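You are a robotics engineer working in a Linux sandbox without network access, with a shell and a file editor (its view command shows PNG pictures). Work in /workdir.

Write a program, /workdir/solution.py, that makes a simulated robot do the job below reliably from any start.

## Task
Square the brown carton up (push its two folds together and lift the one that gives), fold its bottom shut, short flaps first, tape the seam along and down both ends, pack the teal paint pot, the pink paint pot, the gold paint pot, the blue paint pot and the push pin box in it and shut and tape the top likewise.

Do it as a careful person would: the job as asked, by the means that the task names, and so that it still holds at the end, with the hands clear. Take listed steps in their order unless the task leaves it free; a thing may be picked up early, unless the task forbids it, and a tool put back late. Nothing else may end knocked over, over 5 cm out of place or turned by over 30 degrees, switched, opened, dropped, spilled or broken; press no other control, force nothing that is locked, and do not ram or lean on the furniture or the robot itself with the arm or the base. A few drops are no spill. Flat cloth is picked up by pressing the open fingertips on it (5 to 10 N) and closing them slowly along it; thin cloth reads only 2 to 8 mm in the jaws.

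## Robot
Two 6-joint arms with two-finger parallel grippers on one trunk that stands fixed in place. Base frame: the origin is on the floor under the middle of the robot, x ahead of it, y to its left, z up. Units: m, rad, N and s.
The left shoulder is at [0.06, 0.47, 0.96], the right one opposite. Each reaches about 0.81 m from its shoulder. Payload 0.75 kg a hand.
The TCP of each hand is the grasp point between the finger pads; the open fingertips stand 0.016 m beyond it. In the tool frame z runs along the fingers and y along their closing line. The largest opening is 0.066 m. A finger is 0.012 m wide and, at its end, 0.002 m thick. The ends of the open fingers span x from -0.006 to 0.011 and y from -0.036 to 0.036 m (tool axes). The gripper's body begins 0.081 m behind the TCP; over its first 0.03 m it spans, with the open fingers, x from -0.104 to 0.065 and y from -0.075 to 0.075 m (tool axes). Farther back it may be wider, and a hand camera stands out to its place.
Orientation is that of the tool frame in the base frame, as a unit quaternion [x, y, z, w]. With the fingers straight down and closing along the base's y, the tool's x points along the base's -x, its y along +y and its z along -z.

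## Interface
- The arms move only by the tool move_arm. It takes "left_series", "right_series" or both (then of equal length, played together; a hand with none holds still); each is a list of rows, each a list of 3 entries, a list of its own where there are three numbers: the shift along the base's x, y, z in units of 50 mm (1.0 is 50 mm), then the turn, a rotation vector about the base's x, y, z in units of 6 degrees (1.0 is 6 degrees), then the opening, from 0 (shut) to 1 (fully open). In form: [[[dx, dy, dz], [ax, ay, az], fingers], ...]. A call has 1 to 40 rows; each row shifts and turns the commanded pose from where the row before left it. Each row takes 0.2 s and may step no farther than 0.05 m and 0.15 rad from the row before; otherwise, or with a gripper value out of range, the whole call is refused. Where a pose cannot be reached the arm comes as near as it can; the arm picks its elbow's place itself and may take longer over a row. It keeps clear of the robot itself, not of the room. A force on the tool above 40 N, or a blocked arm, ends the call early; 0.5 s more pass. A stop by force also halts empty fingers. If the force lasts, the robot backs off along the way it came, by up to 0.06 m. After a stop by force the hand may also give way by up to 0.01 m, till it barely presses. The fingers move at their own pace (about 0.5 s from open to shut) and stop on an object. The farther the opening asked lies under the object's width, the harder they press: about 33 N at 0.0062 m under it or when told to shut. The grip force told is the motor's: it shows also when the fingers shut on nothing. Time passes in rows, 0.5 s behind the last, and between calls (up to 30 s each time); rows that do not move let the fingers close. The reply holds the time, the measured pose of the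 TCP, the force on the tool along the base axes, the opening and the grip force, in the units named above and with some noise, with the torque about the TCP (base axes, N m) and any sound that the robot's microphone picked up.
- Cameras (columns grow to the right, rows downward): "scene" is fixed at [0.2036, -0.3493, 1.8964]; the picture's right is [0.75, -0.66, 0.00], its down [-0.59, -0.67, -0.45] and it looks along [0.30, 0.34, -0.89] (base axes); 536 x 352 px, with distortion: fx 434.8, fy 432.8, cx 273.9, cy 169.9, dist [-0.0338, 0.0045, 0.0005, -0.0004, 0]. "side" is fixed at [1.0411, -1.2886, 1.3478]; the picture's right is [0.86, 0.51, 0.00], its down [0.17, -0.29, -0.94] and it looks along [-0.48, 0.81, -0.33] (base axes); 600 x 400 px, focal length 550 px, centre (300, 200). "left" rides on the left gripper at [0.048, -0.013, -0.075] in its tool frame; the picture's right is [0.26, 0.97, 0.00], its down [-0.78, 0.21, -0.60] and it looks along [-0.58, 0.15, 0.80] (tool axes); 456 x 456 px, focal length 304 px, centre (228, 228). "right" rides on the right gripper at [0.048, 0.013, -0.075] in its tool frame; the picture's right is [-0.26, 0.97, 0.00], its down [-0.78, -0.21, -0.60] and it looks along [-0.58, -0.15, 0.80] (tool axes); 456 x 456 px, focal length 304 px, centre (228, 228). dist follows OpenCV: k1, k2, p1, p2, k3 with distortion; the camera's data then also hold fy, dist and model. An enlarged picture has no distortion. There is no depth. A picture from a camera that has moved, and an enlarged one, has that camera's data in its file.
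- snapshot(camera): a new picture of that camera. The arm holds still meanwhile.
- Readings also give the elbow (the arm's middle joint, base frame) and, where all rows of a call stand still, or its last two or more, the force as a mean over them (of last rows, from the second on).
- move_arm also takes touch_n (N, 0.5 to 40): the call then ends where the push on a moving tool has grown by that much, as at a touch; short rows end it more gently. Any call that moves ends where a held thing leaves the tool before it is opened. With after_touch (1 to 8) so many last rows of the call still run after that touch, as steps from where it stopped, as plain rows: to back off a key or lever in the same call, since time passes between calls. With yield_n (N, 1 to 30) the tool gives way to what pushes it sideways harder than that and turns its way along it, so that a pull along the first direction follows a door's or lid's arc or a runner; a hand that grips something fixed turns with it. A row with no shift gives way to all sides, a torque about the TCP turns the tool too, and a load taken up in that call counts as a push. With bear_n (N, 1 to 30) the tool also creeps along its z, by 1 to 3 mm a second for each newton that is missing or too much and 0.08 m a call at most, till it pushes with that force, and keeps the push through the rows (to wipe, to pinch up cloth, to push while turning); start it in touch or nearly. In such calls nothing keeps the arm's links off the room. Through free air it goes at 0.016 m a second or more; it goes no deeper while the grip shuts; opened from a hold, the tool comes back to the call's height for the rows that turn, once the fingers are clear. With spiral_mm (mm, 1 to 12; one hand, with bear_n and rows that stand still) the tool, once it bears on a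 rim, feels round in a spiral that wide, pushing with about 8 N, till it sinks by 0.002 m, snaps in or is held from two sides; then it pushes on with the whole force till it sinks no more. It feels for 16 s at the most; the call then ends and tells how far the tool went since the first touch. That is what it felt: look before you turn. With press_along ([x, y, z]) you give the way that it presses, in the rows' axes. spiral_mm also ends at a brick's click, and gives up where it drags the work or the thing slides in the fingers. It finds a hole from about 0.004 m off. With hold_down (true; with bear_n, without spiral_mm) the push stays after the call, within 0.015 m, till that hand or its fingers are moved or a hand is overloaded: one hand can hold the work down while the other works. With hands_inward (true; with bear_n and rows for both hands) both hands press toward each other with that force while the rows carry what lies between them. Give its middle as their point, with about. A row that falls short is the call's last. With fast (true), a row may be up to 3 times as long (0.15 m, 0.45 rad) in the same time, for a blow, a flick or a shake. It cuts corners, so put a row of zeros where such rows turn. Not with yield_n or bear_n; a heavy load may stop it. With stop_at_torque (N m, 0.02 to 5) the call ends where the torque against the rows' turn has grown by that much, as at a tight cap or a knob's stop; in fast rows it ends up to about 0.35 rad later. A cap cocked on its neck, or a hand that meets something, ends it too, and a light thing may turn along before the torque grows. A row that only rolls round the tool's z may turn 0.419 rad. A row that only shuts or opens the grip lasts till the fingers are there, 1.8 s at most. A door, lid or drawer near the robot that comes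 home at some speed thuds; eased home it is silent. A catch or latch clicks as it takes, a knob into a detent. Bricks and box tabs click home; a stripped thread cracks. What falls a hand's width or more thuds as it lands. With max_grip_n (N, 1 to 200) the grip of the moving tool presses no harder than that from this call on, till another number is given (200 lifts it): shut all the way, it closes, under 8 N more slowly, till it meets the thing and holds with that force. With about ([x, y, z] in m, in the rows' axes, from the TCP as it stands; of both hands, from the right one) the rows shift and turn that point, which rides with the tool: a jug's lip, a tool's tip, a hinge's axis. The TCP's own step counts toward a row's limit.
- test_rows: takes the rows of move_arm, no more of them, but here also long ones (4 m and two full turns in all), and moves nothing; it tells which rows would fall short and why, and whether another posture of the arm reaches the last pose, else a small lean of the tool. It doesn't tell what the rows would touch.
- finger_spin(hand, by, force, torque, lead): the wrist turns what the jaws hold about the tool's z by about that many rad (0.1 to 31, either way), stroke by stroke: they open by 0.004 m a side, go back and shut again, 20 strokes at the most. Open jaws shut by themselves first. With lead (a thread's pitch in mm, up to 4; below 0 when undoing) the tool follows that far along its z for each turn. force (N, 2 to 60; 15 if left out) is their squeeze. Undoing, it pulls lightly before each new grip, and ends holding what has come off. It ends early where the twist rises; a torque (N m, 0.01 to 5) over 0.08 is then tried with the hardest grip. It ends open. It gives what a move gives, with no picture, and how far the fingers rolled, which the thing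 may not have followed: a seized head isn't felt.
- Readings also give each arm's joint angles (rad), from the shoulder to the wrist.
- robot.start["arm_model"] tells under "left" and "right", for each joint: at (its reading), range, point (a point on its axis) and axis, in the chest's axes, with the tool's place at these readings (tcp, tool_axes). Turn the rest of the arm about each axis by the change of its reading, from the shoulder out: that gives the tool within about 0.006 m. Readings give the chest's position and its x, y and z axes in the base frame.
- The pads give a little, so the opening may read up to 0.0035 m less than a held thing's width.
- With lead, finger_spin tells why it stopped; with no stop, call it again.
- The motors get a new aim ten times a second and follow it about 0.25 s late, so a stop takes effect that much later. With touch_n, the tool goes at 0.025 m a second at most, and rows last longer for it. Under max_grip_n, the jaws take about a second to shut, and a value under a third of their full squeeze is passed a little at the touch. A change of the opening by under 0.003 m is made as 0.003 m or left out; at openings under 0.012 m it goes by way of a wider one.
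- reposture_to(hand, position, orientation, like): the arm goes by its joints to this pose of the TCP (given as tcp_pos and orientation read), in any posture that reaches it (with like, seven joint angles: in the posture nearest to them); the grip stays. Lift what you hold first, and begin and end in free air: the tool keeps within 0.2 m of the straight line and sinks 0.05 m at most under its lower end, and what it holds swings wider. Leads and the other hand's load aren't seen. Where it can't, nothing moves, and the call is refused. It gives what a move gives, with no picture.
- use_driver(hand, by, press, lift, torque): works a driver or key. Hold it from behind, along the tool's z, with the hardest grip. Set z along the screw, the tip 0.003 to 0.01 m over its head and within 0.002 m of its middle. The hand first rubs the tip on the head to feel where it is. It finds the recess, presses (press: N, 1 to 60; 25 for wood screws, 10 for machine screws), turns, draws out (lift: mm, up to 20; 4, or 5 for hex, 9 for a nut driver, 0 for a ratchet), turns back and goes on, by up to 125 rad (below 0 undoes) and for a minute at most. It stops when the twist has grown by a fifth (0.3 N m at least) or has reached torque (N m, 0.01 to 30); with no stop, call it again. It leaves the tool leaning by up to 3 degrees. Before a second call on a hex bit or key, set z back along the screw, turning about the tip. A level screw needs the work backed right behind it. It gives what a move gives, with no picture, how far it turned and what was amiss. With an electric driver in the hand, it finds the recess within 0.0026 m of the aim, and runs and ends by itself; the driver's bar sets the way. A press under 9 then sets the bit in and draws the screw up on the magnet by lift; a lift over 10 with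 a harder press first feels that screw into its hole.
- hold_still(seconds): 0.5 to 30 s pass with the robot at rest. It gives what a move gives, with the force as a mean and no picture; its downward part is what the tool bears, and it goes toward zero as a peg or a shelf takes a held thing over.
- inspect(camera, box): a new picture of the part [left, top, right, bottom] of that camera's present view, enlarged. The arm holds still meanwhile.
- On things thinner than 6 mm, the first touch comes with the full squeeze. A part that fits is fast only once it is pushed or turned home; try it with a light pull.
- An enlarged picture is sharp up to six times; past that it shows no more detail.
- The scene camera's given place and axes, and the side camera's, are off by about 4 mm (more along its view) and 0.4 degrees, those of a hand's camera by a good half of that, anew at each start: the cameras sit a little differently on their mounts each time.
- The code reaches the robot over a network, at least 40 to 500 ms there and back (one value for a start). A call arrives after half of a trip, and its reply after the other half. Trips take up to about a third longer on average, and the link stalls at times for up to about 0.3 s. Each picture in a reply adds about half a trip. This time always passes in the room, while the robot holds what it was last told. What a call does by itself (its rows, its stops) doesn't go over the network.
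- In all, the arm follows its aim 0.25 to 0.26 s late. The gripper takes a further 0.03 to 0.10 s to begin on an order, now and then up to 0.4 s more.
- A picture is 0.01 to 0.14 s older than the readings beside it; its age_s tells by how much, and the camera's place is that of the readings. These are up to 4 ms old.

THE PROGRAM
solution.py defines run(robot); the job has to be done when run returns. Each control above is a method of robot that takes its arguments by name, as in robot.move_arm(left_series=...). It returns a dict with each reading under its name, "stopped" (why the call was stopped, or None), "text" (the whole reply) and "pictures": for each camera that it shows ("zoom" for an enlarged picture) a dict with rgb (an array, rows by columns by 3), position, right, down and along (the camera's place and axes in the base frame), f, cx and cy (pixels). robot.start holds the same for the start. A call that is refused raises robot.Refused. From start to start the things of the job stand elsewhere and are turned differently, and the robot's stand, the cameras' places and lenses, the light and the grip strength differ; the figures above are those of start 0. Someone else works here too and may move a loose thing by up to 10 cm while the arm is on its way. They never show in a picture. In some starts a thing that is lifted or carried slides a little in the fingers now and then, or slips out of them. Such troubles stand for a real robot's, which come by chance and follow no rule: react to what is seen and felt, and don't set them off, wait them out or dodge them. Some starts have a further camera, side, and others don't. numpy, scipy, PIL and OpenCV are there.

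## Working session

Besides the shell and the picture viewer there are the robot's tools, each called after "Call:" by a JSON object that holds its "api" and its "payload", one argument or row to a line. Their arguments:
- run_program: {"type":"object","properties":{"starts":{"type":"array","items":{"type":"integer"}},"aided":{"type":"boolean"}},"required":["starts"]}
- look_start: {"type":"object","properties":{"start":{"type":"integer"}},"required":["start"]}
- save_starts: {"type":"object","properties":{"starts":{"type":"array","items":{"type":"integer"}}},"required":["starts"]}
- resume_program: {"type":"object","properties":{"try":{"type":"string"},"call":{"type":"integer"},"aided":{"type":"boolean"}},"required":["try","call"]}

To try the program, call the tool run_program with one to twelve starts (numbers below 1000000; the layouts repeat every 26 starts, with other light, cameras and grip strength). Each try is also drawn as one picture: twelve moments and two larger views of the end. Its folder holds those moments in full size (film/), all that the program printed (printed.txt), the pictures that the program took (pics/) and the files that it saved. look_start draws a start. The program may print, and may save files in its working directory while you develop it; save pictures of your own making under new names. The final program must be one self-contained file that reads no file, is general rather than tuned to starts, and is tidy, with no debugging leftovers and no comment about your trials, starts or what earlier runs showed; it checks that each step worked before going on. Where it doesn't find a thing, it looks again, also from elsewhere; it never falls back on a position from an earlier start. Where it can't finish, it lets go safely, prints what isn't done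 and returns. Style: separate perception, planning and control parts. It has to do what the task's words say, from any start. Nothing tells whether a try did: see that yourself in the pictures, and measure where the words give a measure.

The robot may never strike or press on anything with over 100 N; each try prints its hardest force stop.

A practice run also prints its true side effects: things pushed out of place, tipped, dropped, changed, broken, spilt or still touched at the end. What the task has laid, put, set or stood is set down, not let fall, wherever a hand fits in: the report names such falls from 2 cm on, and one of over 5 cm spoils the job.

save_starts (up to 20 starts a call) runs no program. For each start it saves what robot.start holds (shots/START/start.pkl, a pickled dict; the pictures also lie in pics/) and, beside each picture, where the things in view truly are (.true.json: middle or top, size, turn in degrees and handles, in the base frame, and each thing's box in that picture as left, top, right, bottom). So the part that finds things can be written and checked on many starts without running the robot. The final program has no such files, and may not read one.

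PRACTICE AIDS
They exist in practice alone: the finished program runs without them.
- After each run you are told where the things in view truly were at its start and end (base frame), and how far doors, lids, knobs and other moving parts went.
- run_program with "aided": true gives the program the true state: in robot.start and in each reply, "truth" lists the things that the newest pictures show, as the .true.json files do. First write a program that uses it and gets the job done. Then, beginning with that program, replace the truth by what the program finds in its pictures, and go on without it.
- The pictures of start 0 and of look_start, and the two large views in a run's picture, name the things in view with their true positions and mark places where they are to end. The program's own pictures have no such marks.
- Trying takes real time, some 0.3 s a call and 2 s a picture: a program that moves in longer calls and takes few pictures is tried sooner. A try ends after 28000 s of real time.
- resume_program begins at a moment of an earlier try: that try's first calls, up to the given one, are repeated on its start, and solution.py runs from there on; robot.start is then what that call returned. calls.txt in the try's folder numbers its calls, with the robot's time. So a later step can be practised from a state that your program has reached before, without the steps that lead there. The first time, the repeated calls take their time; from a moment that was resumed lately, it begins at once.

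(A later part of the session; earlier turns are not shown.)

```bash
cd /workdir; cat src/g_control.py src/h_worker.py src/j_job.py
```

```text
# ======================================================================================
# Control: moving the arms and taking pictures
# ======================================================================================

FRICTION = vec(0.0052, 0.0108, 0.0075, 0.0022, 0.0017, 0.006)     # how far each joint trails its command
SOFTNESS = vec(0.010, 0.005, 0.005, 0.017, 0.012, 0.02)           # how far each joint gives, in rad per N m
ROW_SHIFT, ROW_TURN = 0.05, rad(6)
NO_PUSH = np.zeros(3)


class Blocked(Trouble):
    """A move ended early."""


def camera_pose(picture):
    return Pose(picture["position"], np.column_stack([picture["right"], picture["down"], picture["along"]]))


class Arm:
    """One arm: its readings, what it was last told, and how to tell it so that it gets where it should.

    `push` is the force that it is to exert at the point `contact` of the tool. `load` are the balls that fill
    what it holds, whose `weight` hangs at the point `centre`.
    """

    def __init__(self, hand, start):
        self.hand = hand
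        self.nominal = self.linkage = Linkage(hand)
        self.read(start)
        self.mount = self.reading.inverse() @ camera_pose(start["pictures"][hand])
        self.opening = min(self.width, FULL_OPENING)
        self.unload()
        self.rest()

    def unload(self):
        self.load, self.weight, self.centre, self.contact = NO_LOAD, 0.0, np.zeros(3), UP * FINGERTIP

    def read(self, reply):
        side, angles = -1 if self.hand == "left" else 1, reply[self.hand + "_joint angles"]
        self.q = vec(side * angles[0], angles[1], angles[3], side * angles[4], angles[5], side * angles[6])
        self.reading = Pose(reply[self.hand + "_tcp_pos"], Rotation.from_quat(reply[self.hand + "_orientation"]).as_matrix())
        self.width, self.force = reply[self.hand + "_width"], vec(*reply[self.hand + "_wrist_force"])

    def rest(self):
        """After a stop the robot aims at where the tool is."""
        self.aim, self.goal, self.driven = self.reading, self.q, self.q
        self.heading, self.bias, self.push = np.zeros(6), np.zeros(6), NO_PUSH

    @property
    def pose(self):
        return self.linkage.pose(self.q)

    @property
    def target(self):
        return self.linkage.pose(self.goal)

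    @property
    def balls(self):
        return self.linkage.balls(self.q, self.width, self.load)

    def aims_for(self, track, push):
        """The poses to command along a joint track while the push changes evenly, allowing for sag and friction."""
        aims = []
        for self.goal, self.push in zip(track, np.linspace(self.push, push, len(track) + 1)[1:]):
            tool = self.nominal.pose(self.goal)
            torques = (self.nominal.torques(self.goal, self.push, tool(self.contact))
                       + self.nominal.torques(self.goal, UP * self.weight, tool(self.centre)))
            driven = self.goal + SOFTNESS * torques
            self.heading, self.driven = np.clip(self.heading + (driven - self.driven) / 0.003, -1, 1), driven
            aims.append(self.nominal.pose(driven - self.nominal.sag(self.goal) + FRICTION * self.heading + self.bias))
        return aims

    def rows_for(self, aims):
        rows = []
        for aim in aims:
            gap, self.aim = self.aim.gap_to(aim), aim
            rows.append([(gap[:3] / ROW_SHIFT).tolist(), (gap[3:] / ROW_TURN).tolist(), self.opening / FULL_OPENING])
        return rows


class Rig:
    """The robot's two arms and its cameras."""

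    def __init__(self, robot):
        self.robot, self.sounds = robot, []
        self.arms = {hand: Arm(hand, robot.start) for hand in HANDS}
        self.left, self.right = (self.arms[hand] for hand in HANDS)
        self.scene, self.scene_error, self.gains = robot.start["pictures"]["scene"], np.zeros(6), {}

    def other(self, arm):
        return self.left if arm is self.right else self.right

    def call(self, name, **arguments):
        try:
            reply = getattr(self.robot, name)(**arguments)
        except self.robot.Refused as refusal:
            raise Trouble(f"{name} was refused: {refusal}")
        for arm in self.arms.values():
            if arm.hand + "_tcp_pos" in reply:
                arm.read(reply)
        self.sounds += [line for line in reply["text"].splitlines() if line.startswith("heard")]
        return reply

    def anchor(self, arm):
        """Makes the robot's aim known again, by sending the arm to where it is."""
        pose = arm.reading
        self.call("reposture_to", hand=arm.hand, position=pose.p.tolist(), orientation=Rotation.from_matrix(pose.R).as_quat().tolist())
        arm.rest()
        arm.aim = pose

    def play(self, tracks, pushes=None, **options):
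        """Plays joint tracks of equal length, one for each arm that moves, ending with the given pushes."""
        aims = {arm: [arm.aim] + arm.aims_for(track, (pushes or {}).get(arm, arm.push)) for arm, track in tracks.items()}
        rows = {arm: [] for arm in aims}
        for i in range(1, len(next(iter(aims.values())))):
            gaps = {arm: poses[i - 1].gap_to(poses[i]) for arm, poses in aims.items()}
            parts = max(len(between(poses[i - 1], poses[i], 0.048, 0.145)) for poses in aims.values())
            for arm, poses in aims.items():
                rows[arm] += arm.rows_for([poses[i - 1].moved(gaps[arm] * (k + 1) / parts) for k in range(parts)])
        for first in range(0, len(next(iter(rows.values()))), 40):
            reply = self.call("move_arm", **{arm.hand + "_series": r[first:first + 40] for arm, r in rows.items()}, **options)
            short = [f"{key}: {value}" for key, value in reply.items() if "out of reach" in key]
            if reply["stopped"] or short:
                for arm in self.arms.values():
                    arm.rest()
                raise Blocked(reply["stopped"] or short[0])

    def follow(self, ways, step=0.015, step_angle=0.08, pushes=None):
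        """Moves arms together on straight ways through their poses, of which each has equally many."""
        ways = {arm: [arm.target] + list(poses) for arm, poses in ways.items()}
        fine = {arm: [] for arm in ways}
        for i in range(1, len(next(iter(ways.values())))):
            parts = max(len(between(poses[i - 1], poses[i], step, step_angle)) for poses in ways.values())
            for arm, poses in ways.items():
                gap = poses[i - 1].gap_to(poses[i])
                fine[arm] += [poses[i - 1].moved(gap * (k + 1) / parts) for k in range(parts)]
        tracks = {arm: arm.linkage.joints(poses) for arm, poses in fine.items()}
        for arm, track in tracks.items():
            if not (joint_margin(track).min() > -0.035 and np.abs(np.diff([arm.goal, *track], axis=0)).max() < 2.5):
                raise Trouble(f"the {arm.hand} arm cannot follow that way")
        self.play(tracks, pushes)

    def shift(self, arm, by, step=0.015):
        self.follow({arm: [arm.target.shifted(by)]}, step)

    def press(self, pushes, rows=4):
        """Changes the arms' pushes where they stand."""
        self.play({arm: [arm.goal] * rows for arm in pushes}, pushes)

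    def settle(self, *arms, within=0.0015):
        """Corrects arms in free air until they are where they were sent."""
        for _ in range(3):
            gaps = {arm: arm.pose.gap_to(arm.target) * (1, 1, 1, 0.1, 0.1, 0.1) for arm in arms}
            off = [arm for arm in arms if np.abs(gaps[arm]).max() > within]
            if not off:
                return
            for arm in off:
                error = arm.goal - arm.q
                arm.bias = np.clip(arm.bias + error * (error * arm.heading > 0), -0.03, 0.03)
                arm.heading = np.where(np.abs(error) > 0.002, np.sign(error), arm.heading)
            self.play({arm: [arm.goal] for arm in off})

    def grip(self, openings, force=200):
        """Opens or shuts grippers where they stand."""
        for arm, opening in openings.items():
            arm.opening = opening
        self.play({arm: [arm.goal] * 2 for arm in openings}, max_grip_n=force)

    def wait(self, seconds):
        self.call("hold_still", seconds=seconds)

    def view(self, camera, picture, pose):
        """A view in true colours, with the parts of the robot that may hide things in it."""
        middles, radii = (np.concatenate(part) for part in zip(*(arm.linkage.balls(arm.q, arm.width) for arm in self.arms.values())))
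        apart = np.linalg.norm(middles - pose.p, axis=1) > radii + 0.012
        hiding = middles[apart], radii[apart]
        if self.gains.get(camera) is None:
            self.gains[camera] = white_balance(View(picture, pose, hiding))
        return View(picture, pose, hiding, 1.0 if self.gains[camera] is None else self.gains[camera])

    def hand_view(self, arm):
        picture = self.call("snapshot", camera=arm.hand)["pictures"][arm.hand]
        return self.view(arm.hand, picture, arm.pose @ arm.mount.moved(arm.linkage.camera_error))

    def scene_view(self, middle=None, radius=0.0):
        """The scene camera's whole picture, or an enlarged part round a point."""
        whole = View(self.scene, camera_pose(self.scene).moved(self.scene_error))
        low, high = np.zeros(2), whole.size
        if middle is not None:
            pixel, depth = whole.project(middle)
            reach = max(radius * whole.focal / depth, 30)
            low, high = np.clip(pixel - reach, 0, whole.size - 40), np.clip(pixel + reach, 40, whole.size)
        picture = self.call("inspect", camera="scene", box=[int(v) for v in (*low, *high)])["pictures"]["zoom"]
        return self.view("scene", picture, camera_pose(picture).moved(self.scene_error))


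# ======================================================================================
# Control: getting about, and keeping track of things
# ======================================================================================

def degrees(*span):
    return tuple(np.radians(np.arange(*span)))


TURNS = {CARTON: degrees(-60, 61, 5), GUN: degrees(-180, 180, 10), LEAFLET: degrees(-12, 13, 3), PINS: degrees(-90, 90, 12)}
TABLE_MIDDLE, TABLE_REACH = (0.53, 0.0), (0.31, 0.68)


class Worker:
    """Moves the arms clear of what is known, and keeps that knowledge up to date."""

    def __init__(self, robot):
        self.rig, self.world = Rig(robot), World()
        self.left, self.right = self.arms = self.rig.left, self.rig.right

    def room(self, arm, opening=None, touching=(), without=(), alone=False):
        return Room(arm.linkage, max(arm.opening, arm.width) if opening is None else opening, self.world.boxes(*without),
                    None if alone else self.rig.other(arm).balls, arm.load, touching)

    def travel(self, arm, goal, opening=None):
        """Takes an arm through free air to joint readings or to a pose."""
        goal = arm.linkage.joints([goal])[0] if isinstance(goal, Pose) else goal
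        if opening is not None:
            arm.opening = opening
        way = Route(self.room(arm), arm.goal, goal).find()
        track = [a + (b - a) * (1 - math.cos(t)) / 2 for a, b in zip(way, way[1:])
                 for t in np.linspace(0, np.pi, int(np.abs((b - a) * (1.3, 1.3, 1.3, 1, 1, 0.8)).max() / 0.08) + 4)[1:]]
        arm.bias = np.zeros(6)
        self.rig.play({arm: track})

    def park(self, *arms):
        for arm in arms or self.arms:
            goal = arm.linkage.joints([Pose((0.3, math.copysign(0.62, SHOULDER[arm.hand][1]), 1.05), tool_axes(-UP, EY))])[0]
            if np.abs(goal - arm.goal).max() > 0.05:
                self.travel(arm, goal)

    def glance(self, arm, point, distance=0.3, lean=0.4, axis=-UP, seed=0):
        """A view of a point from the nearest fit place of a hand's camera, or None."""
        q = viewpoints(self.room(arm), arm.mount, point, distance, 300, lean, axis, seed)
        if not len(q):
            return None
        self.travel(arm, q[np.linalg.norm((q - arm.goal) * Route.WEIGHT, axis=1).argmin()])
        return self.rig.hand_view(arm)

    def spot(self, view, name, middle=TABLE_MIDDLE, reach=TABLE_REACH):
        """Looks for a thing, lying as it was delivered, in a view. Gives whether it was found."""
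        thing, match = locate(view, as_delivered(name, self.world.table), middle, reach, TURNS.get(name, (0,)))
        if match > (0.5 if name in (CARTON, LEAFLET) + POTS else 0.35):
            thing, fit = measure([view], thing, self.world.boxes(name), on_table(0.008, 0.08 * (name not in POTS)))
            if fit.share > 0.45 or name == LEAFLET:
                self.world.put(thing)
                return True
        return False

    def search(self, name):
        """Finds a thing with the scene camera, or else with the hands' cameras from above several parts of the table."""
        if self.spot(self.rig.scene_view(), name):
            return
        side = self.world[name].pose.p[1] if name in self.world.things else -1 if name in (GUN,) + POTS[2:] else 1
        places = [vec(x, y, self.world.table) for x in (0.42, 0.62) for y in (-0.45, -0.18, 0.18, 0.45)]
        for place in sorted(places, key=lambda p: abs(p[1] - np.clip(side, -0.45, 0.45))):
            arm = self.left if place[1] > 0 else self.right
            view = self.glance(arm, place, 0.42, 0.25)
            if view is not None and self.spot(view, name, place[:2], (0.25, 0.25)):
                return
        raise Trouble(f"the {name} cannot be found")

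    def survey(self):
        """Finds the carton, learns the arms' and cameras' errors on it, then finds everything else."""
        self.spot(self.rig.scene_view(), LEAFLET, (0.68, 0), (0.14, 0.3))
        for arm in self.arms:
            self.rig.anchor(arm)
        self.park()
        self.rig.gains.clear()
        for attempt in range(3):
            self.search(CARTON)
            if self.learn_errors(attempt):
                break
        else:
            raise Trouble("the cameras do not agree on the carton's place")
        view = self.rig.scene_view()
        self.spot(view, LEAFLET, (0.68, 0), (0.14, 0.3))
        for name in [name for name in ITEMS + (GUN,) if not self.spot(view, name)]:
            self.search(name)

    def learn_errors(self, seed):
        carton, shots = self.world[CARTON], []
        for arm in self.arms:
            room = self.room(arm, alone=True)
            places = viewpoints(room, arm.mount, carton.pose.p, 0.375, 600, seed=seed)
            places = places[room.balls(places)[0][..., 2].min(1) > self.world.table + 0.11]
            for q in spread_out(places, 5, arm.goal):
                self.travel(arm, q)
                shots.append((self.rig.hand_view(arm), arm.hand, arm.q, arm.mount))
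            self.park(arm)
        (carton, table, scene_error, linkages), fit = calibrate(carton, self.world.table, self.rig.scene_view(carton.pose.p, 0.3), shots)
        print(f"calibrated: {fit.share:.0%} of {fit.seen} edge points agree")
        if fit.share < 0.75:
            return False
        self.world.table, self.rig.scene_error = table, scene_error
        self.world.put(carton)
        for arm in self.arms:
            arm.linkage = linkages[arm.hand]
        return True


class Job(Worker):
    pass
```

```bash
cd /workdir; cat dev/harness.py dev/t3.py tools/b.sh tools/l.sh tools/dv.py tools/p1.py tools/z.py
```

```text
# ---------------------------------------------------------------- development harness
import builtins, glob, io, pickle, time, traceback
np.set_printoptions(precision=3, suppress=True, linewidth=200)
CALLS = [0]; TRUE = {}; REC = []; JOB = [None]
def print(*a):
    with open('log.txt', 'a') as f: builtins.print(f'#{CALLS[0]}', *a, file=f)
def mm(v): return ' '.join(f'{x*1e3:.1f}' for x in np.ravel(v))
def dg(v): return ' '.join(f'{math.degrees(x):.1f}' for x in np.ravel(v))
def angles():
    t = TRUE.get('brown carton inside', {})
    return 'TRUE ' + ' '.join(n.split()[2][0] + n.split()[3][0].upper() + f"={t['now']:.1f}" for n, t in sorted(TRUE.items()) if 'now' in t and t['fresh']) + f" {t.get('top')} {t.get('yaw')}"
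class Spy:
    def __init__(s, r): s._r = r; s.start = r.start; s.Refused = r.Refused
    def __getattr__(s, n):
        f = getattr(s._r, n)
        def g(**kw):
            CALLS[0] += 1; r = f(**kw)
            if 'truth' in r:
                for t in TRUE.values(): t['fresh'] = False
                TRUE.update({t['name']: {**t, 'fresh': True} for t in r['truth']})
            ex = [l for l in r['text'].split('\n') if l.startswith('heard')]
            if ex or r.get('stopped'): print('   ', n, ex, r.get('stopped'))
            if n == 'move_arm' and JOB[0]:
                for a in JOB[0].arms:
                    if a.hand + '_series' in kw:
                        a.read(r); REC.append((CALLS[0], a.hand, a.goal, a.q, a.nominal.joints([a.aim])[0], a.heading, a.push, a.force, r[a.hand + '_wrist_torque'], len(kw[a.hand + '_series'])))
                        if VERBOSE[0]:
                            g = a.target.gap_to(a.pose)
                            print('     ', a.hand[0], 'p', ' '.join(f'{x*1e3:.0f}' for x in a.pose.p), '| off', mm(g[:3]), '|', dg(g[3:]), '| push', a.push.round(0), 'F', a.force.round(0), 'w', mm(a.width))
                if VERBOSE[0] > 1: print('     ', angles())
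            return r
        return g
VERBOSE = [0]
class P(pickle.Pickler):
    def persistent_id(s, o):
        if isinstance(o, Spy): return 'robot'
        if isinstance(o, type) and globals().get(o.__name__) is o: return o.__name__
class U(pickle.Unpickler):
    def persistent_load(s, i): return s.robot if i == 'robot' else globals()[i]
def checkpoint(job, tag):
    with open(f'cp_{tag}_{CALLS[0]}.pkl', 'wb') as f: P(f).dump((job, TRUE))
    print('== checkpoint', tag, '|', angles())
def restore(robot, run, tag):
    f = sorted(glob.glob(f'/workdir/runs/{run}*/cp_{tag}_*.pkl'))[0]
    u = U(open(f, 'rb')); u.robot = robot; job, t = u.load(); TRUE.update(t); CALLS[0] = int(f.split('_')[-1][:-4]); return job
TNAME = {GUN: 'red tape gun', CARTON: 'brown carton', LEAFLET: 'carton leaflet'}
def compare(thing):
    t = TRUE.get(TNAME.get(thing.name, thing.name))
    if thing.name == CARTON:
        fl = ' '.join(w[0] + 'TB'[e > 0] + f'={math.degrees(a):.1f}' for (w, e), a in sorted(thing.flaps.items()))
        f = thing.wall_frame('front')
        return f'EST corner {dg(thing.corner)} {fl} front {mm(f.p)} yaw {dg(f.yaw)} z {f.R[:, 2]}\n        {angles()} front {t and (t["centre"], t["yaw"], t["tilt"], t["fresh"])}'
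    return f'EST {thing.name} {mm(thing.pose.p)} yaw {dg(thing.pose.yaw)} TRUE {t and (t["centre"], t["yaw"], t["tilt"], t["fresh"])}'
_measure = measure
def measure(views, thing, *a, **k):
    out, fit = _measure(views, thing, *a, **k)
    print('   measure', f'share {fit.share:.2f} of {fit.seen}', 'doubt', mm(np.sqrt(np.diag(fit.doubt))), compare(out))
    if DRAW[0]:
        for i, v in enumerate(views):
            im = np.clip(v.rgb[..., ::-1] * 300, 0, 255).astype('uint8').copy()
            o = Outline(v, v.pose, Boxes(out.boxes() + [Box(b.name, b.pose, b.half, None, b.drum) for b in a[0]]))
            if len(o.index):
                for p, inner, d, c in zip(o.pixels, o.inner, *o.search(v, np.full(len(o.index), 4.))):
                    cv2.circle(im, tuple(int(round(x * 8)) for x in p), 10, ((255, 128, 0) if inner else (0, 255, 0)) if abs(d) < 2 and c > .15 else (0, 0, 255), -1, cv2.LINE_AA, 3)
            cv2.imwrite(f'fit_{CALLS[0]:03d}_{thing.name[:4]}{i}.png', im)
    return out, fit
DRAW = [1]
def side(job, point, radius, cam='side'):
    P0 = job.rig.pics.get(cam)
    if P0 is None: return
    v = View(P0, camera_pose(P0)); px, d = v.project(vec(*point)); k = radius * v.focal / d
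    job.rig.robot.inspect(camera=cam, box=[int(x) for x in (*np.clip(px - k, 0, v.size - 20), *np.clip(px + k, 20, v.size))])
def run(robot):
    robot = Spy(robot); t0 = time.process_time()
    if RESUME: job = restore(robot, *RESUME)
    else:
        job = Job(robot); job.rig.pics = {k: v for k, v in robot.start['pictures'].items() if k in ('side', 'scene')}
    JOB[0] = job
    try: trial(job)
    except Exception: print(traceback.format_exc())
    print('end, cpu', round(time.process_time() - t0, 1), angles()); pickle.dump(REC, open('rec.pkl', 'wb'))
RESUME=('070_start20','surveyed')
def trial(job):
    rig=job.rig; VERBOSE[0]=1; rng=np.random.default_rng(0)
    for arm,s,c in ((job.left,1,(.36,.1)),(job.right,-1,(.42,-.18))):
        for lean in (vec(0,0,0),vec(.3,-.6*s,0)):
            R=tool_axes(-UP+lean,EX+EY*s*.5); P=Pose(vec(c[0],c[1],.7495)-R[:,2]*.015,R)
            way=best_way(job.room(arm,0,without=[CARTON],touching=['table']),[(0,[P.shifted(UP*.06),P])])
            job.travel(arm,way[0],0); rig.settle(arm); rig.follow({arm:way[1:]},.008)
            for f in ((0,0,-5),(0,0,-12),(0,0,-18),(4,0,-18),(-4,0,-18),(0,4,-18),(0,-4,-18),(0,0,-10),(0,0,0)): rig.press({arm:vec(*f)})
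            rig.follow({arm:way[:1]})
        job.park(arm)
#!/bin/bash
# build a development version: b.sh trialfile
cd /workdir; cat src/*.py dev/harness.py dev/$1.py > solution.py; python3 -m py_compile solution.py && python3 -m pyflakes solution.py 2>/dev/null | grep -v redefinition; true
#!/bin/bash
# l.sh [run] : log of a run (default: newest)
d=$(ls -d /workdir/runs/${1:-}* | tail -1); echo $d; cut -c1-${2:-230} $d/log.txt
"""helpers for offline work with the sources"""
import sys,pickle,json,glob,time,os
sys.path.insert(0,'/workdir/tools')
from mont import mont
for f in sorted(glob.glob('/workdir/src/*.py')): exec(compile(open(f).read(),f,'exec'))
np.set_printoptions(precision=3,suppress=True,linewidth=200)
campose=camera_pose
def truths(s):
    T={}
    for f in glob.glob(f'/workdir/shots/{s}/pics/*.true.json'):
        for t in json.load(open(f))['things']: T[t['name']]=t
    return T
def drawfit(view,cam,boxes,im=None,gain=1.2):
    im=np.clip(view.rgb[...,::-1]*255*gain,0,255).astype('uint8').copy() if im is None else im
    o=Outline(view,cam,boxes)
    if len(o.index):
        off,cl=o.search(view,np.full(len(o.index),4.))
        for p,i,d,c in zip(o.pixels,o.inner,off,cl):
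            cv2.circle(im,tuple(int(round(v*8)) for v in p),10,((255,128,0) if i else (0,255,0)) if abs(d)<2 and c>.15 else (0,0,255),-1,cv2.LINE_AA,3)
    return im
def layout(s):
    D=pickle.load(open('/workdir/view/worlds.pkl','rb'))[s]; w=World()
    for n,(x,y,a) in D.items():
        w.put(flat_carton(x,y,a,.74) if n==CARTON else Thing(n,Pose.on_level(x,y,.74+GUN_MIDDLE*(n==GUN),a)))
    return w
LAYOUTS=list(range(14))+[20]
LK={h:Linkage(h) for h in HANDS}
exec(open('/workdir/tools/dv.py').read())
def gaps(L,way,op,boxes):
    q=L.track(through(way,.02,.15)); m,r=L.balls(q,op); d=(Boxes(boxes).distance(m)-r[:,None]).min((0,1)); out={}
    for b,x in zip(boxes,d): out[b.name]=min(out.get(b.name,1),x)
    return out,joint_margin(q).min()
for s in LAYOUTS:
    w=layout(s); C=w[CARTON]; line=f'{s:2d} '
    for h in HANDS:
        ways=list(fold_ways(C,h)); way=best_way(Room(LK[h],.046,w.boxes(CARTON,*ITEMS),touching=['table']),ways)
        if way is None: line+=f'{h} NONE | '; continue
        g,m=gaps(LK[h],way,.046,w.boxes(CARTON))
        line+=f'{h} tilt {math.degrees(math.acos(-way[2].R[2,2])):.0f} m {m:.2f} '+' '.join(f'{k[:4]} {v*1e3:.0f}' for k,v in g.items() if v<.02 and k!='table')+' | '
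        if s==20:
            f=C.wall_frame('front')
            for th,p in zip(SQUARING,way[2:]):
                c=flat_carton(*f.p[:2],f.yaw,.74,th); m,r=LK[h].balls(LK[h].joints([p])[0],.046); d=(Boxes(c.boxes()).distance(m)-r[:,None]).min(1)
                print(h,round(math.degrees(th)),(d[:FINGER_BALLS].min()*1e3).round(1),(d[FINGER_BALLS:].min()*1e3).round(1))
    f=C.wall_frame('front'); C=flat_carton(*f.p[:2],f.yaw,.74,rad(34))
    way=best_way(Room(LK['right'],.04,w.boxes(CARTON,*ITEMS)),raising_ways(C,standing_carton(.41,-.02,rad(-90),.74,rad(47))))
    if way is None: line+='raise NONE'
    else:
        g,m=gaps(LK['right'],way,.04,w.boxes(CARTON)); line+=f'raise z {way[1].R[:,2]} m {m:.2f} '+' '.join(f'{k[:4]} {v*1e3:.0f}' for k,v in g.items() if v<.02)
    print(line)
import sys; sys.path.insert(0,'tools')
from mont import mont
import cv2,glob
# usage: z.py run pattern cols [scale] [from] [to]
run=sorted(glob.glob(f'runs/{sys.argv[1]}*'))[-1]
f=sorted(glob.glob(run+'/'+sys.argv[2]))
sc=float(sys.argv[4]) if len(sys.argv)>4 else 1
if len(sys.argv)>6: f=f[int(sys.argv[5]):int(sys.argv[6])]
elif len(sys.argv)>5: f=f[int(sys.argv[5]):]
print([x.split('/')[-1] for x in f])
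ims=[]
for x in f:
    im=cv2.resize(cv2.imread(x),None,fx=sc,fy=sc,interpolation=cv2.INTER_AREA)
    cv2.putText(im,x.split('/')[-1][:-4],(3,14),0,0.5,(0,255,255),1)
    ims.append(im)
import numpy as np
if not ims: ims=[np.zeros((20,20,3),"uint8")]
cv2.imwrite('view/m.png',mont(ims,int(sys.argv[3])))
```

```bash
cd /workdir; cat dev/lib0.py | head -150; wc -l dev/e*.py; ls runs | tr '\n' ' '
```

```text
import math, pickle
import numpy as np, cv2
from scipy.spatial.transform import Rotation as Rot
np.set_printoptions(precision=4,suppress=True,linewidth=200)
A=np.array
import builtins
def print(*a):
    with open('log.txt','a') as f: builtins.print(*a,file=f)
def unit(v): v=A(v,float); return v/np.linalg.norm(v)
def rv(v): return Rot.from_rotvec(v).as_matrix()
def logR(R): return Rot.from_matrix(R).as_rotvec()
def Rx(a): return rv([a,0,0])
def Ry(a): return rv([0,a,0])
def Rz(a): return rv([0,0,a])
rad=math.radians; deg=math.degrees
def tool(z,y=None,x=None):
    z=unit(z)
    if y is not None:
        y=unit(A(y,float)-z*np.dot(y,z)); x=np.cross(y,z)
    else:
        x=unit(A(x,float)-z*np.dot(x,z)); y=np.cross(z,x)
    return np.c_[x,y,z]
SH={'left':A([.06,.47,.96]),'right':A([.06,-.47,.96])}
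LO=A([-3.054,-1.815,0.035,-3.054,-1.832,-3.054]); HI=A([3.054,1.221,3.106,3.054,2.199,3.054])
def canon(h,q7):
    s=-1 if h=='left' else 1
    return A([s*q7[0],q7[1],q7[3],s*q7[4],q7[5],s*q7[6]])
def uncanon(h,q):
    s=-1 if h=='left' else 1
    return [float(v) for v in (s*q[0],q[1],0,q[2],s*q[3],q[4],s*q[5])]
def fk(h,q,full=False):
    R=Rz(q[0])@Ry(q[1]); e=SH[h]+R@[.06,0,.3]
    R=R@Ry(q[2]); w=e+R@[0,0,.3]
    R=R@Rz(q[3])@Ry(q[4])@Rz(q[5])
    p=w+R@[0,0,.2]
    return (p,R,e,w) if full else (p,R)
def wrap(a): return (a+np.pi)%(2*np.pi)-np.pi
def ik(h,p,R):
    w=A(p)-R[:,2]*.2-SH[h]
    q0=math.atan2(w[1],w[0]); r=math.hypot(w[0],w[1]); d=np.linalg.norm(w)
    l1=math.hypot(.06,.3); o=math.atan2(.06,.3)
    c=(d*d-l1*l1-.09)/(2*l1*.3)
    if abs(c)>1: return []
    b=math.acos(c)
    a=math.atan2(r,w[2])-math.atan2(.3*math.sin(b),l1+.3*math.cos(b))
    q1=a-o; q2=b+o
    M=(Rz(q0)@Ry(q1+q2)).T@R
    out=[]
    for s in (1,-1):
        q4=s*math.acos(np.clip(M[2,2],-1,1))
        q3=math.atan2(s*M[1,2],s*M[0,2]); q5=math.atan2(s*M[2,1],-s*M[2,0])
        q=A([q0,q1,q2,q3,q4,q5])
        if np.all(q>=LO) and np.all(q<=HI): out.append(q)
    return out
class Count:
    def __init__(s,r,b): s._r=r; s._b=b; s.start=r.start
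    def __getattr__(s,n):
        f=getattr(s._r,n)
        def g(**kw):
            s._b.n+=1; r=f(**kw); s._b.take(r)
            if n!='move_arm' and 'heard' in r['text']: print('   TXT',n,[l for l in r['text'].split('\n') if 'heard' in l])
            return r
        return g
class Bot:
    def __init__(s,robot,resume=None):
        s.r=Count(robot,s); s.log=[]; s.cmd={}; s.g={}; s.n=0; s.mem={}
        s.take(robot.start)
        if resume:
            import glob
            L=pickle.load(open(glob.glob(f'/workdir/runs/{resume[0]}*/calls.pkl')[0],'rb')); s.n=resume[1]
            s.log=[x for x in L if len(x)<4 or x[3]<=s.n]; x=s.log[-1]; s.take(x[1]); s.take(robot.start); s.cmd=dict(x[0])
            s.g=dict(x[4]) if len(x)>4 else {h:s.w[h]/.066 for h in SH}
            if len(x)>5: s.mem=x[5]; s.hold=s.mem.get('hold')
            st=pickle.load(open('/workdir/shots/%d/start.pkl'%resume[2],'rb'))
            for c in ('scene','side'): CAMS[c]=st['pictures'][c]
            return
        for h in SH:
            s.cmd[h]=(s.p[h].copy(),s.R[h].copy()); s.g[h]=1.0 if s.w[h]>0.06 else 0.0
    def take(s,r):
        s.last=r
        if 'left_tcp_pos' in r:
            s.p={h:A(r[h+'_tcp_pos']) for h in SH}
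            s.q={h:canon(h,r[h+'_joint angles']) for h in SH}
            s.R={h:Rot.from_quat(r[h+'_orientation']).as_matrix() for h in SH}
            s.F={h:A(r[h+'_wrist_force']) for h in SH}
            s.w={h:r[h+'_width'] for h in SH}
        if 'truth' in r:
            s.T={t['name'].replace('brown carton ','').replace('brown ',''):t for t in r['truth']}; s.TT={**getattr(s,'TT',{}),**s.T}
    def path(s,h,wps,v=.025,w=.12):
        """wps: list of (p,R,g)"""
        p,R=s.cmd[h]; g=s.g[h]; out=[]
        for wp in wps:
            P,Q,G=(list(wp)+[None,None])[:3]
            P=p if P is None else A(P,float); Q=R if Q is None else Q; G=g if G is None else G
            d=logR(Q@R.T); n=max(1,int(np.ceil(max(np.linalg.norm(P-p)/v,np.linalg.norm(d)/w))))
            for i in range(1,n+1): out.append((p+(P-p)*i/n,rv(d*i/n)@R,G))
            p,R,g=P,Q,G
        return out
    def play(s,paths,quiet=False,**kw):
        n=max(len(x) for x in paths.values())
        paths={h:x+[x[-1]]*(n-len(x)) for h,x in paths.items()}
        for h,x in paths.items():
            for i,(P,Q,G) in enumerate(x):
                if not ik(h,P,Q): raise RuntimeError(f'unreachable {h} row {i}/{len(x)} {P} z={Q[:,2]}')
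        for a in range(0,n,40):
            args={}
            for h,x in paths.items():
                p,R=s.cmd[h]; rows=[]
                for P,Q,G in x[a:a+40]:
                    rows.append([((P-p)/.05).tolist(),(logR(Q@R.T)/rad(6)).tolist(),float(G)]); p,R=P,Q
                args[h+'_series']=rows; s.cmd[h]=(p,R); s.g[h]=G
            r=s.r.move_arm(**args,**kw)
            if not quiet:
                for h in paths: s.show(h)
            short=[v for k,v in r.items() if 'out of reach' in k]
            if short and not r['stopped']: r['stopped']='SHORT '+str(short)
            if r['stopped']:
                print('   STOPPED',r['stopped'][:150])
                for h in paths: s.cmd[h]=(s.p[h].copy(),s.R[h].copy())
            s.log.append((dict(s.cmd),{k:v for k,v in r.items() if k not in('pictures','text')},kw,s.n,dict(s.g),dict(s.mem))); pickle.dump(s.log,open('calls.pkl','wb'))
            if r['stopped'] and 'touch_n' not in kw: raise RuntimeError('stopped')
            if r['stopped']: return r
            ex=[l for l in r['text'].split('\n') if not l.startswith(('left','right','clock','chest','stops so'))]
            if ex: print('   TXT',ex); s.heard=ex
        return r
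    def qpath(s,h,p,R,g=None,dq=.1,branch=None):
        q0=min(ik(h,*s.cmd[h]) or [s.q[h]],key=lambda q:np.abs(q-s.q[h]).sum())
        sol=ik(h,p,R)
        if branch: sol=[q for q in sol if q[4]*branch>0]
        q1=min(sol,key=lambda q:np.abs(q-q0).sum())
        print('   q',q0.round(2),'->',q1.round(2))
        g=s.g[h] if g is None else g
        n=int(np.ceil(max(np.abs(q1-q0).max()/dq,1)))
        while True:
            ps=[fk(h,q0+(q1-q0)*i/n) for i in range(n+1)]
            if all(np.linalg.norm(a[0]-c[0])<.03 and np.linalg.norm(logR(a[1]@c[1].T))<.13 for a,c in zip(ps,ps[1:])): break
            n+=1
        return [(a[0],a[1],g) for a in ps[1:]]
    def goq(s,h,p,R,g=None,dq=.1,branch=None,**kw): return s.play({h:s.qpath(h,p,R,g,dq,branch)},**kw)
    def repost(s,h,p,R,branch):
        q=[q for q in ik(h,p,R) if q[4]*branch>0][0]; print('   repost',q.round(2))
        s.r.reposture_to(hand=h,position=[float(v) for v in p],orientation=Rot.from_matrix(R).as_quat().tolist(),like=uncanon(h,q))
        s.cmd[h]=(A(p),R); s.show(h); print('   got',s.q[h].round(2))
        s.log.append((dict(s.cmd),{k:v for k,v in s.last.items() if k not in('pictures','text')},{},s.n,dict(s.g),dict(s.mem))); pickle.dump(s.log,open('calls.pkl','wb'))
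    def show(s,h):
        f=lambda v:' '.join(f'{x:.0f}' for x in v)
        print(f'#{s.n} {h[0]} p',f(s.p[h]*1e3),'e',f((s.p[h]-s.cmd[h][0])*1e3),'|',f(np.degrees(logR(s.R[h]@s.cmd[h][1].T))),'F',f(s.F[h]),'w',round(s.w[h]*1e3,1))
    def go(s,h,*wps,v=.025,w=.12,**kw):
        return s.play({h:s.path(h,wps,v,w)},**kw)
    def go2(s,L,Rr,v=.025,w=.12,**kw):
   17 dev/e1.py
   13 dev/e10.py
   10 dev/e11.py
   26 dev/e12.py
   30 dev/e13.py
   25 dev/e14.py
   28 dev/e15.py
   22 dev/e16.py
   13 dev/e17.py
   14 dev/e18.py
   18 dev/e19.py
   22 dev/e2.py
   28 dev/e20.py
   23 dev/e21.py
   17 dev/e22.py
   31 dev/e23.py
   27 dev/e24.py
    9 dev/e25.py
   11 dev/e26.py
   15 dev/e27.py
   13 dev/e28.py
   12 dev/e29.py
   23 dev/e3.py
   11 dev/e30.py
   15 dev/e31.py
   24 dev/e32.py
   14 dev/e33.py
   21 dev/e34.py
   21 dev/e35.py
   22 dev/e36.py
   20 dev/e4.py
   23 dev/e5.py
   27 dev/e6.py
   33 dev/e7.py
   15 dev/e8.py
   18 dev/e9.py
  711 total
003_start0 004_start4 005_start0 006_start16 007_start17 008_start17 009_start1 010_start20 011_start20 012_start2 013_start4 014_start4 015_start20 016_start20 017_start20 018_start20 019_start20 020_start20 021_start20 022_start20 023_start20 024_start20 025_start20 026_start20 027_start20 028_start20 029_start20 030_start20 031_start20 032_start20 033_start20 034_start20 035_start20 036_start20 037_start20 038_start20 039_start20 040_start20 041_start20 042_start20 043_start20 044_start20 045_start20 046_start20 047_start20 048_start20 049_start20 050_start20 051_start20 052_start20 053_start20 054_start20 055_start20 056_start20 057_start20 058_start20 059_start20 060_start20 061_start20 062_start20 063_start20 064_start20 065_start20 066_start20 067_start14 067_start15 067_start20 068_start20 069_start14 069_start20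 070_start20 070_start6 071_start20 
```

View /workdir/start0/pics/000_scene.png

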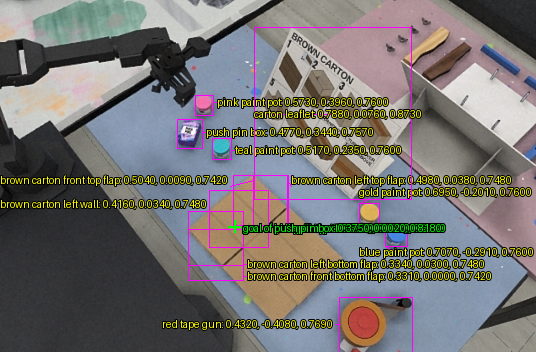

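View /workdir/start0/pics/000_side.png

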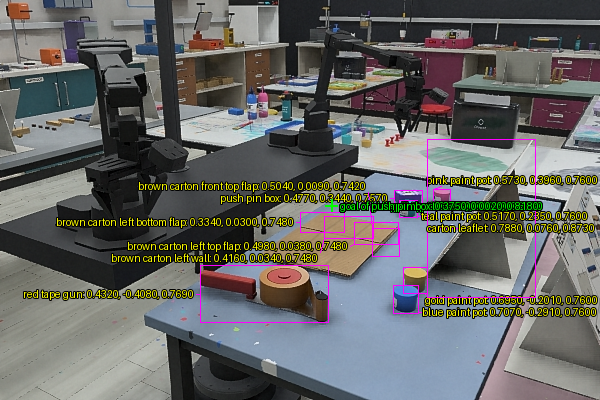

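```bash
cd /workdir; sed -n 150,260p dev/lib0.py; for i in 11 12 13; do echo "--- e$i"; cat dev/e$i.py; done
```

```text
    def go2(s,L,Rr,v=.025,w=.12,**kw):
        return s.play({'left':s.path('left',L,v,w),'right':s.path('right',Rr,v,w)},**kw)
    def snap(s,cam):
        r=s.r.snapshot(camera=cam);  return r['pictures'][cam]
    def zoom(s,cam,c,rad_m):
        P=s.r.start['pictures'][cam] if cam not in CAMS else CAMS[cam]
        d=A(c)-P['position']; z=d@P['along']; u=P['cx']+P['f']*(d@P['right'])/z; v=P['cy']+P['f']*(d@P['down'])/z
        k=P['f']*rad_m/z; H,W=P['rgb'].shape[:2]
        r=s.r.inspect(camera=cam,box=[int(max(0,u-k)),int(max(0,v-k)),int(min(W,u+k)),int(min(H,v+k))])
        return r['pictures']['zoom']
    def truth(s,*names):
        for n,t in s.T.items():
            if not names or any(k in n for k in names): print('     ',n,{k:v for k,v in t.items() if k in('centre','top','yaw','tilt','now','axis','pivot','handles','size') or k not in ('name','moves','shut_open','foot_top_z')})
    def angles(s):
        print('   ANG',' '.join(n[0]+n.split()[1][0].upper()+f"={t['now']:.1f}" for n,t in sorted(s.T.items()) if 'now' in t), s.T.get('inside',{}).get('top'),s.T.get('inside',{}).get('yaw'))
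CAMS={}

def cframe(b):
    """carton frame from truth"""
    T=b.T; t=T['inside']; a=rad(t['yaw']); X=A([np.cos(a),np.sin(a),0]); Y=A([-np.sin(a),np.cos(a),0]); Z=A([0,0,1.])
    o=A(t['top'])+Y*.0421; o[2]=.74
    return o,X,Y,Z
def tip(p,R): return p-R[:,2]*.016

def gunframe(t):
    a=rad(t['yaw']); return A(t['centre']),Rz(a)
BETA=35; GRIP=A([-.042,-.0176,-.014]); ROLLER=A([.1415,-.0505,0])
G2T=np.diag([1.,-1,-1])   # tool axes in the gun frame
def gunpose(roller,m,phi):
    """TCP pose for the roller's middle at roller, moving along m, tilt phi (negative: handle leads)"""
    m=unit(m); dn=A([0,0,-1.]); gx=dn*np.cos(rad(phi))+m*np.sin(rad(phi)); gy=-m*np.cos(rad(phi))+dn*np.sin(rad(phi))
    G=np.c_[gx,gy,np.cross(gx,gy)]
    return A(roller)+G@(GRIP-ROLLER),G@G2T
def pickgun(b):
    c,G=gunframe(b.TT['red tape gun']); p=c+G@GRIP; R=G@G2T
    b.go('right',(p+[0,0,.12],R,1))
    b.go('right',(p+[0,0,.04],R,1))
    e=b.p['right']-b.cmd['right'][0]; e[2]=0
    b.go('right',(p-e+[0,0,.004],R,1),v=.012); b.go('right',(p-e-[0,0,.03],R,1),v=.004,touch_n=6)
    b.go('right',(None,None,0))
    b.go('right',(p+[0,0,.2],R,0),v=.02)
    return p,R
from scipy.optimize import least_squares
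def guntrue(b,G0=None):
    t=b.TT['red tape gun']; c=A(t['centre']); hd=A(t['handles'][0])-c
    if 'red tape gun' not in b.T: print('   (stale gun)')
    if G0 is None: G0=b.R["right"]@G2T@Ry(rad(BETA))
    def res(v):
        G=rv(v)@G0
        return np.r_[(G@[-.0931,-.0176,0]-hd)/.0006,(deg(math.acos(np.clip(G[2,2],-1,1)))-t['tilt'])/.4,wrap(math.atan2(G[1,0],G[0,0])-rad(t['yaw']))*math.hypot(G[0,0],G[1,0])/.006,v*.5]
    G=rv(least_squares(res,np.zeros(3)).x)@G0
    return c,G
def inhand(b,say=True):
    c,G=guntrue(b); p,R=b.p['right'],b.R['right']
    b.hold=(G.T@(p-c),G.T@R)
    if say: print('   inhand',(b.hold[0]*1e3).round(1),np.degrees(logR(b.hold[1]@G2T)).round(1),'roller',((c+G@ROLLER)*1e3).round(1),'axis',G[:,2].round(3),'gx',G[:,0].round(2))
    return c+G@ROLLER,G
def gunG(m,phi):
    m=unit(m); dn=A([0,0,-1.]); gx=dn*np.cos(rad(phi))+m*np.sin(rad(phi)); gy=-m*np.cos(rad(phi))+dn*np.sin(rad(phi))
    return np.c_[gx,gy,np.cross(gx,gy)]
def gp(b,roller,m,phi):
    G=gunG(m,phi)
    return A(roller)+G@(b.hold[0]-ROLLER),G@b.hold[1]

FLIP=np.diag([-1.,-1,1])
def track(h,poses,branch=1):
    qs=[]
    for p,R in poses:
        s=[q for q in ik(h,p,R) if q[4]*branch>0]
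        if not s: return None
        if qs and np.abs(s[0]-qs[-1]).max()>2: return None
        qs.append(s[0])
    return A(qs)
def report(h,poses):
    for f in (0,1):
        for br in (1,-1):
            q=track(h,[(p,R@FLIP if f else R) for p,R in poses],br)
            print('   flip',f,'branch',br,None if q is None else (q.min(0).round(2),q.max(0).round(2)))
def bestflip(h,poses,branch=1):
    c=[]
    for F in (np.eye(3),FLIP):
        q=track(h,[(p,R@F) for p,R in poses],branch)
        c.append((np.inf if q is None else np.abs(q[:,5]).max(),F))
    return min(c,key=lambda x:x[0])[1]
Z=A([0,0,1.]); ex=A([1,0,0.]); ey=A([0,1,0.])
def box(b,top=.914):
    t=b.T['inside']; a=t['yaw']; a=(a+90)%180-90
    L=Rz(rad(a))[:,0]; c=A(t['top']); c[2]=top
    return c,L,np.cross(Z,L)
class Gun:
    def __init__(s,b):
        s.b=b; b.snap('scene'); inhand(b); s.c,s.L,s.W=box(b); s.B=np.c_[s.L,s.W,Z]; s.e=np.zeros(3)
    def pose(s,l,z,psi,w=0):
        p,R=gp(s.b,s.c+s.L*l+Z*z+s.W*w,-s.L,psi); return p+s.e,R
    def to(s,*pts,v=.006,w=.08,**kw):
        s.b.go('right',*[s.pose(*p) for p in pts],v=v,w=w,**kw)
    def look(s,l=.08,z=0,r=.1,cam='side'):
        b=s.b; h=b.hold; b.zoom(cam,s.c+s.L*l+Z*z,r); r,G=inhand(b,False)
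        print('    roller',((r-s.c)@s.B*1e3).round(0),'axis',(G[:,2]@s.B).round(2),'psi',round(deg(math.atan2(-G[:,0]@s.L,-G[2,0]))),'hold',(b.hold[0]*1e3).round(0),np.degrees(logR(b.hold[1]@G2T)).round(0),'carton',((box(b)[0]-s.c)@s.B*1e3).round(0)[:2],b.T['inside']['yaw']); b.hold=h
        return (r-s.c)@s.B
def inplane(h,p,beta,y):
    u=A(p)-SH[h]; u[2]=0; return tool(-Z*np.cos(rad(beta))+unit(u)*np.sin(rad(beta)),y=y)
def pickgun2(b,beta=30,gx=-.046):
    c,G=gunframe(b.TT['red tape gun']); p=c+G@A([gx,-.0176,-.012]); R=inplane('right',p,beta,G[:,1])
    b.goq('right',p+[0,0,.19],R,.8,branch=1); print(b.q['right'])
    b.go('right',(p+[0,0,.04],R)); print(b.q['right'])
    e=b.p['right']-b.cmd['right'][0]; e[2]=0; p=p-e; R=inplane('right',p,beta,G[:,1])
    b.go('right',(p+[0,0,.004],R),v=.012); b.go('right',(p-[0,0,.035],R),v=.004,touch_n=6); print(b.q['right'])
    b.go('right',(None,None,0))
    b.go('right',(p+[0,0,.02],R,0),(p+[0,0,.22],R,0),v=.02); print(b.q['right'])
    return p,R
--- e11
def rows_to(b,h,p,R):
    P,Q=b.cmd[h]; return [[((p-P)/.05).tolist(),(logR(R@Q.T)/rad(6)).tolist(),1]]
def run(robot):
    b=Bot(robot)
    R=tool([1,.7,-.44],y=[0,0,1]); R=R if R[1,0]<0 else R@Rz(np.pi)
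    b.goq('right',A([.30,-.075,.97]),R)
    r=b.r.test_rows(right_series=rows_to(b,'right',A([.30,-.075,.80]),R)); print({k:v for k,v in r.items()})
    r=b.go('right',(A([.30,-.075,.84]),R)); print(r['text'])
    r=b.go('right',(A([.30,-.075,.94]),R)); print(r['text'])
    b.snap('side'); b.snap('scene')
--- e12
def run(robot):
    b=Bot(robot,('027',54,20))
    X=A([0,-1,0.]); Y=A([1,0,0.]); Z=A([0,0,1.])
    def tl(a,D): return -Z*np.cos(rad(a))+D*np.sin(rad(a))
    mid=A([.4085,-.063,.965])
    def G(th):
        d=X*(.14+.15*np.cos(rad(th)))+Y*(.15*np.sin(rad(th))+.004); return mid-d/2,mid+d/2
    RL=tool(tl(40,X),y=Y); RR=tool(tl(-40,X),y=-Y)
    g1,g2=G(47.2)
    print(bestflip('left',[(g1,RL)]),bestflip('right',[(g2,RR)])); report('left',[(g1,RL)]); report('right',[(g2,RR)])
    b.go('right',(b.p['right']+Z*.06+X*.02,tool(tl(-30,X),y=b.R['right'][:,1])))
    b.goq('right',g2-RR[:,2]*.07,RR,.6,branch=1)
    b.goq('left',g1-RL[:,2]*.07,RL,.6,branch=1)
    b.go2([(g1,RL)],[(g2,RR)],v=.01)
    b.go2([(None,None,0)],[(None,None,0)]); b.angles()
    cur=47
    def to(th):
        nonlocal cur
        ts=np.linspace(cur,th,int(abs(th-cur)/8)+2)[1:]; cur=th
        b.go2([(G(t)[0],RL) for t in ts],[(G(t)[1],RR) for t in ts],v=.015); b.angles()
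    for mx,back in ((110,75),(135,85),(155,90)):
        to(mx)
        b.zoom('side',mid-Z*.08,.25)
        to(back)
        b.go2([(None,None,1)],[(None,None,1)],quiet=True); b.r.hold_still(seconds=1); b.angles()
        b.go2([(None,None,0)],[(None,None,0)],quiet=True)
--- e13
def run(robot):
    b=Bot(robot,('027',54,20))
    X=A([0,-1,0.]); Y=A([1,0,0.]); Z=A([0,0,1.])
    gl=A([.407,.043,.965]); gr=A([.407,-.168,.965])
    def pose(th,h,lean=12):
        u=X*np.cos(rad(th))+Y*np.sin(rad(th)); n=np.cross(Z,u)
        s=1 if h=='left' else 1
        return tool(-Z*np.cos(rad(lean))+u*np.sin(rad(lean)),y=n)
    F={}
    for h,g in (('left',gl),('right',gr)):
        ps=[(g,pose(t,h)) for t in (47,70,90,120,155)]
        report(h,ps); F[h]=bestflip(h,ps)
    P=lambda t,h:pose(t,h)@F[h]
    b.go('right',(b.p['right']+Z*.05+X*.02,))
    b.goq('right',gr+Z*.055,P(47,'right'),.6,branch=1)
    b.goq('left',gl+Z*.05+A([-.01,.01,0]),P(47,'left'),.6,branch=1)
    b.go2([(gl,)],[(gr,)],v=.01)
    b.go2([(None,None,0)],[(None,None,0)]); b.angles()
    sh=A([-.01,.05,0])
    b.go2([(gl+sh+Z*.015,)],[(gr+sh+Z*.015,)],v=.01); b.angles()
    gl=gl+sh; gr=gr+sh
    def to(th):
        b.go2([(gl+Z*.003,P(th,'left'))],[(gr+Z*.003,P(th,'right'))],v=.015); b.angles()
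    for mx,back in ((110,75),(135,85),(155,90)):
        to(mx)
        b.zoom('side',A([.4,0,.9]),.25)
        to(back)
        b.go2([(None,None,.6)],[(None,None,.6)],quiet=True); b.r.hold_still(seconds=1); b.angles()
        b.go2([(None,None,0)],[(None,None,0)],quiet=True)
    b.truth('carton','wall')
```

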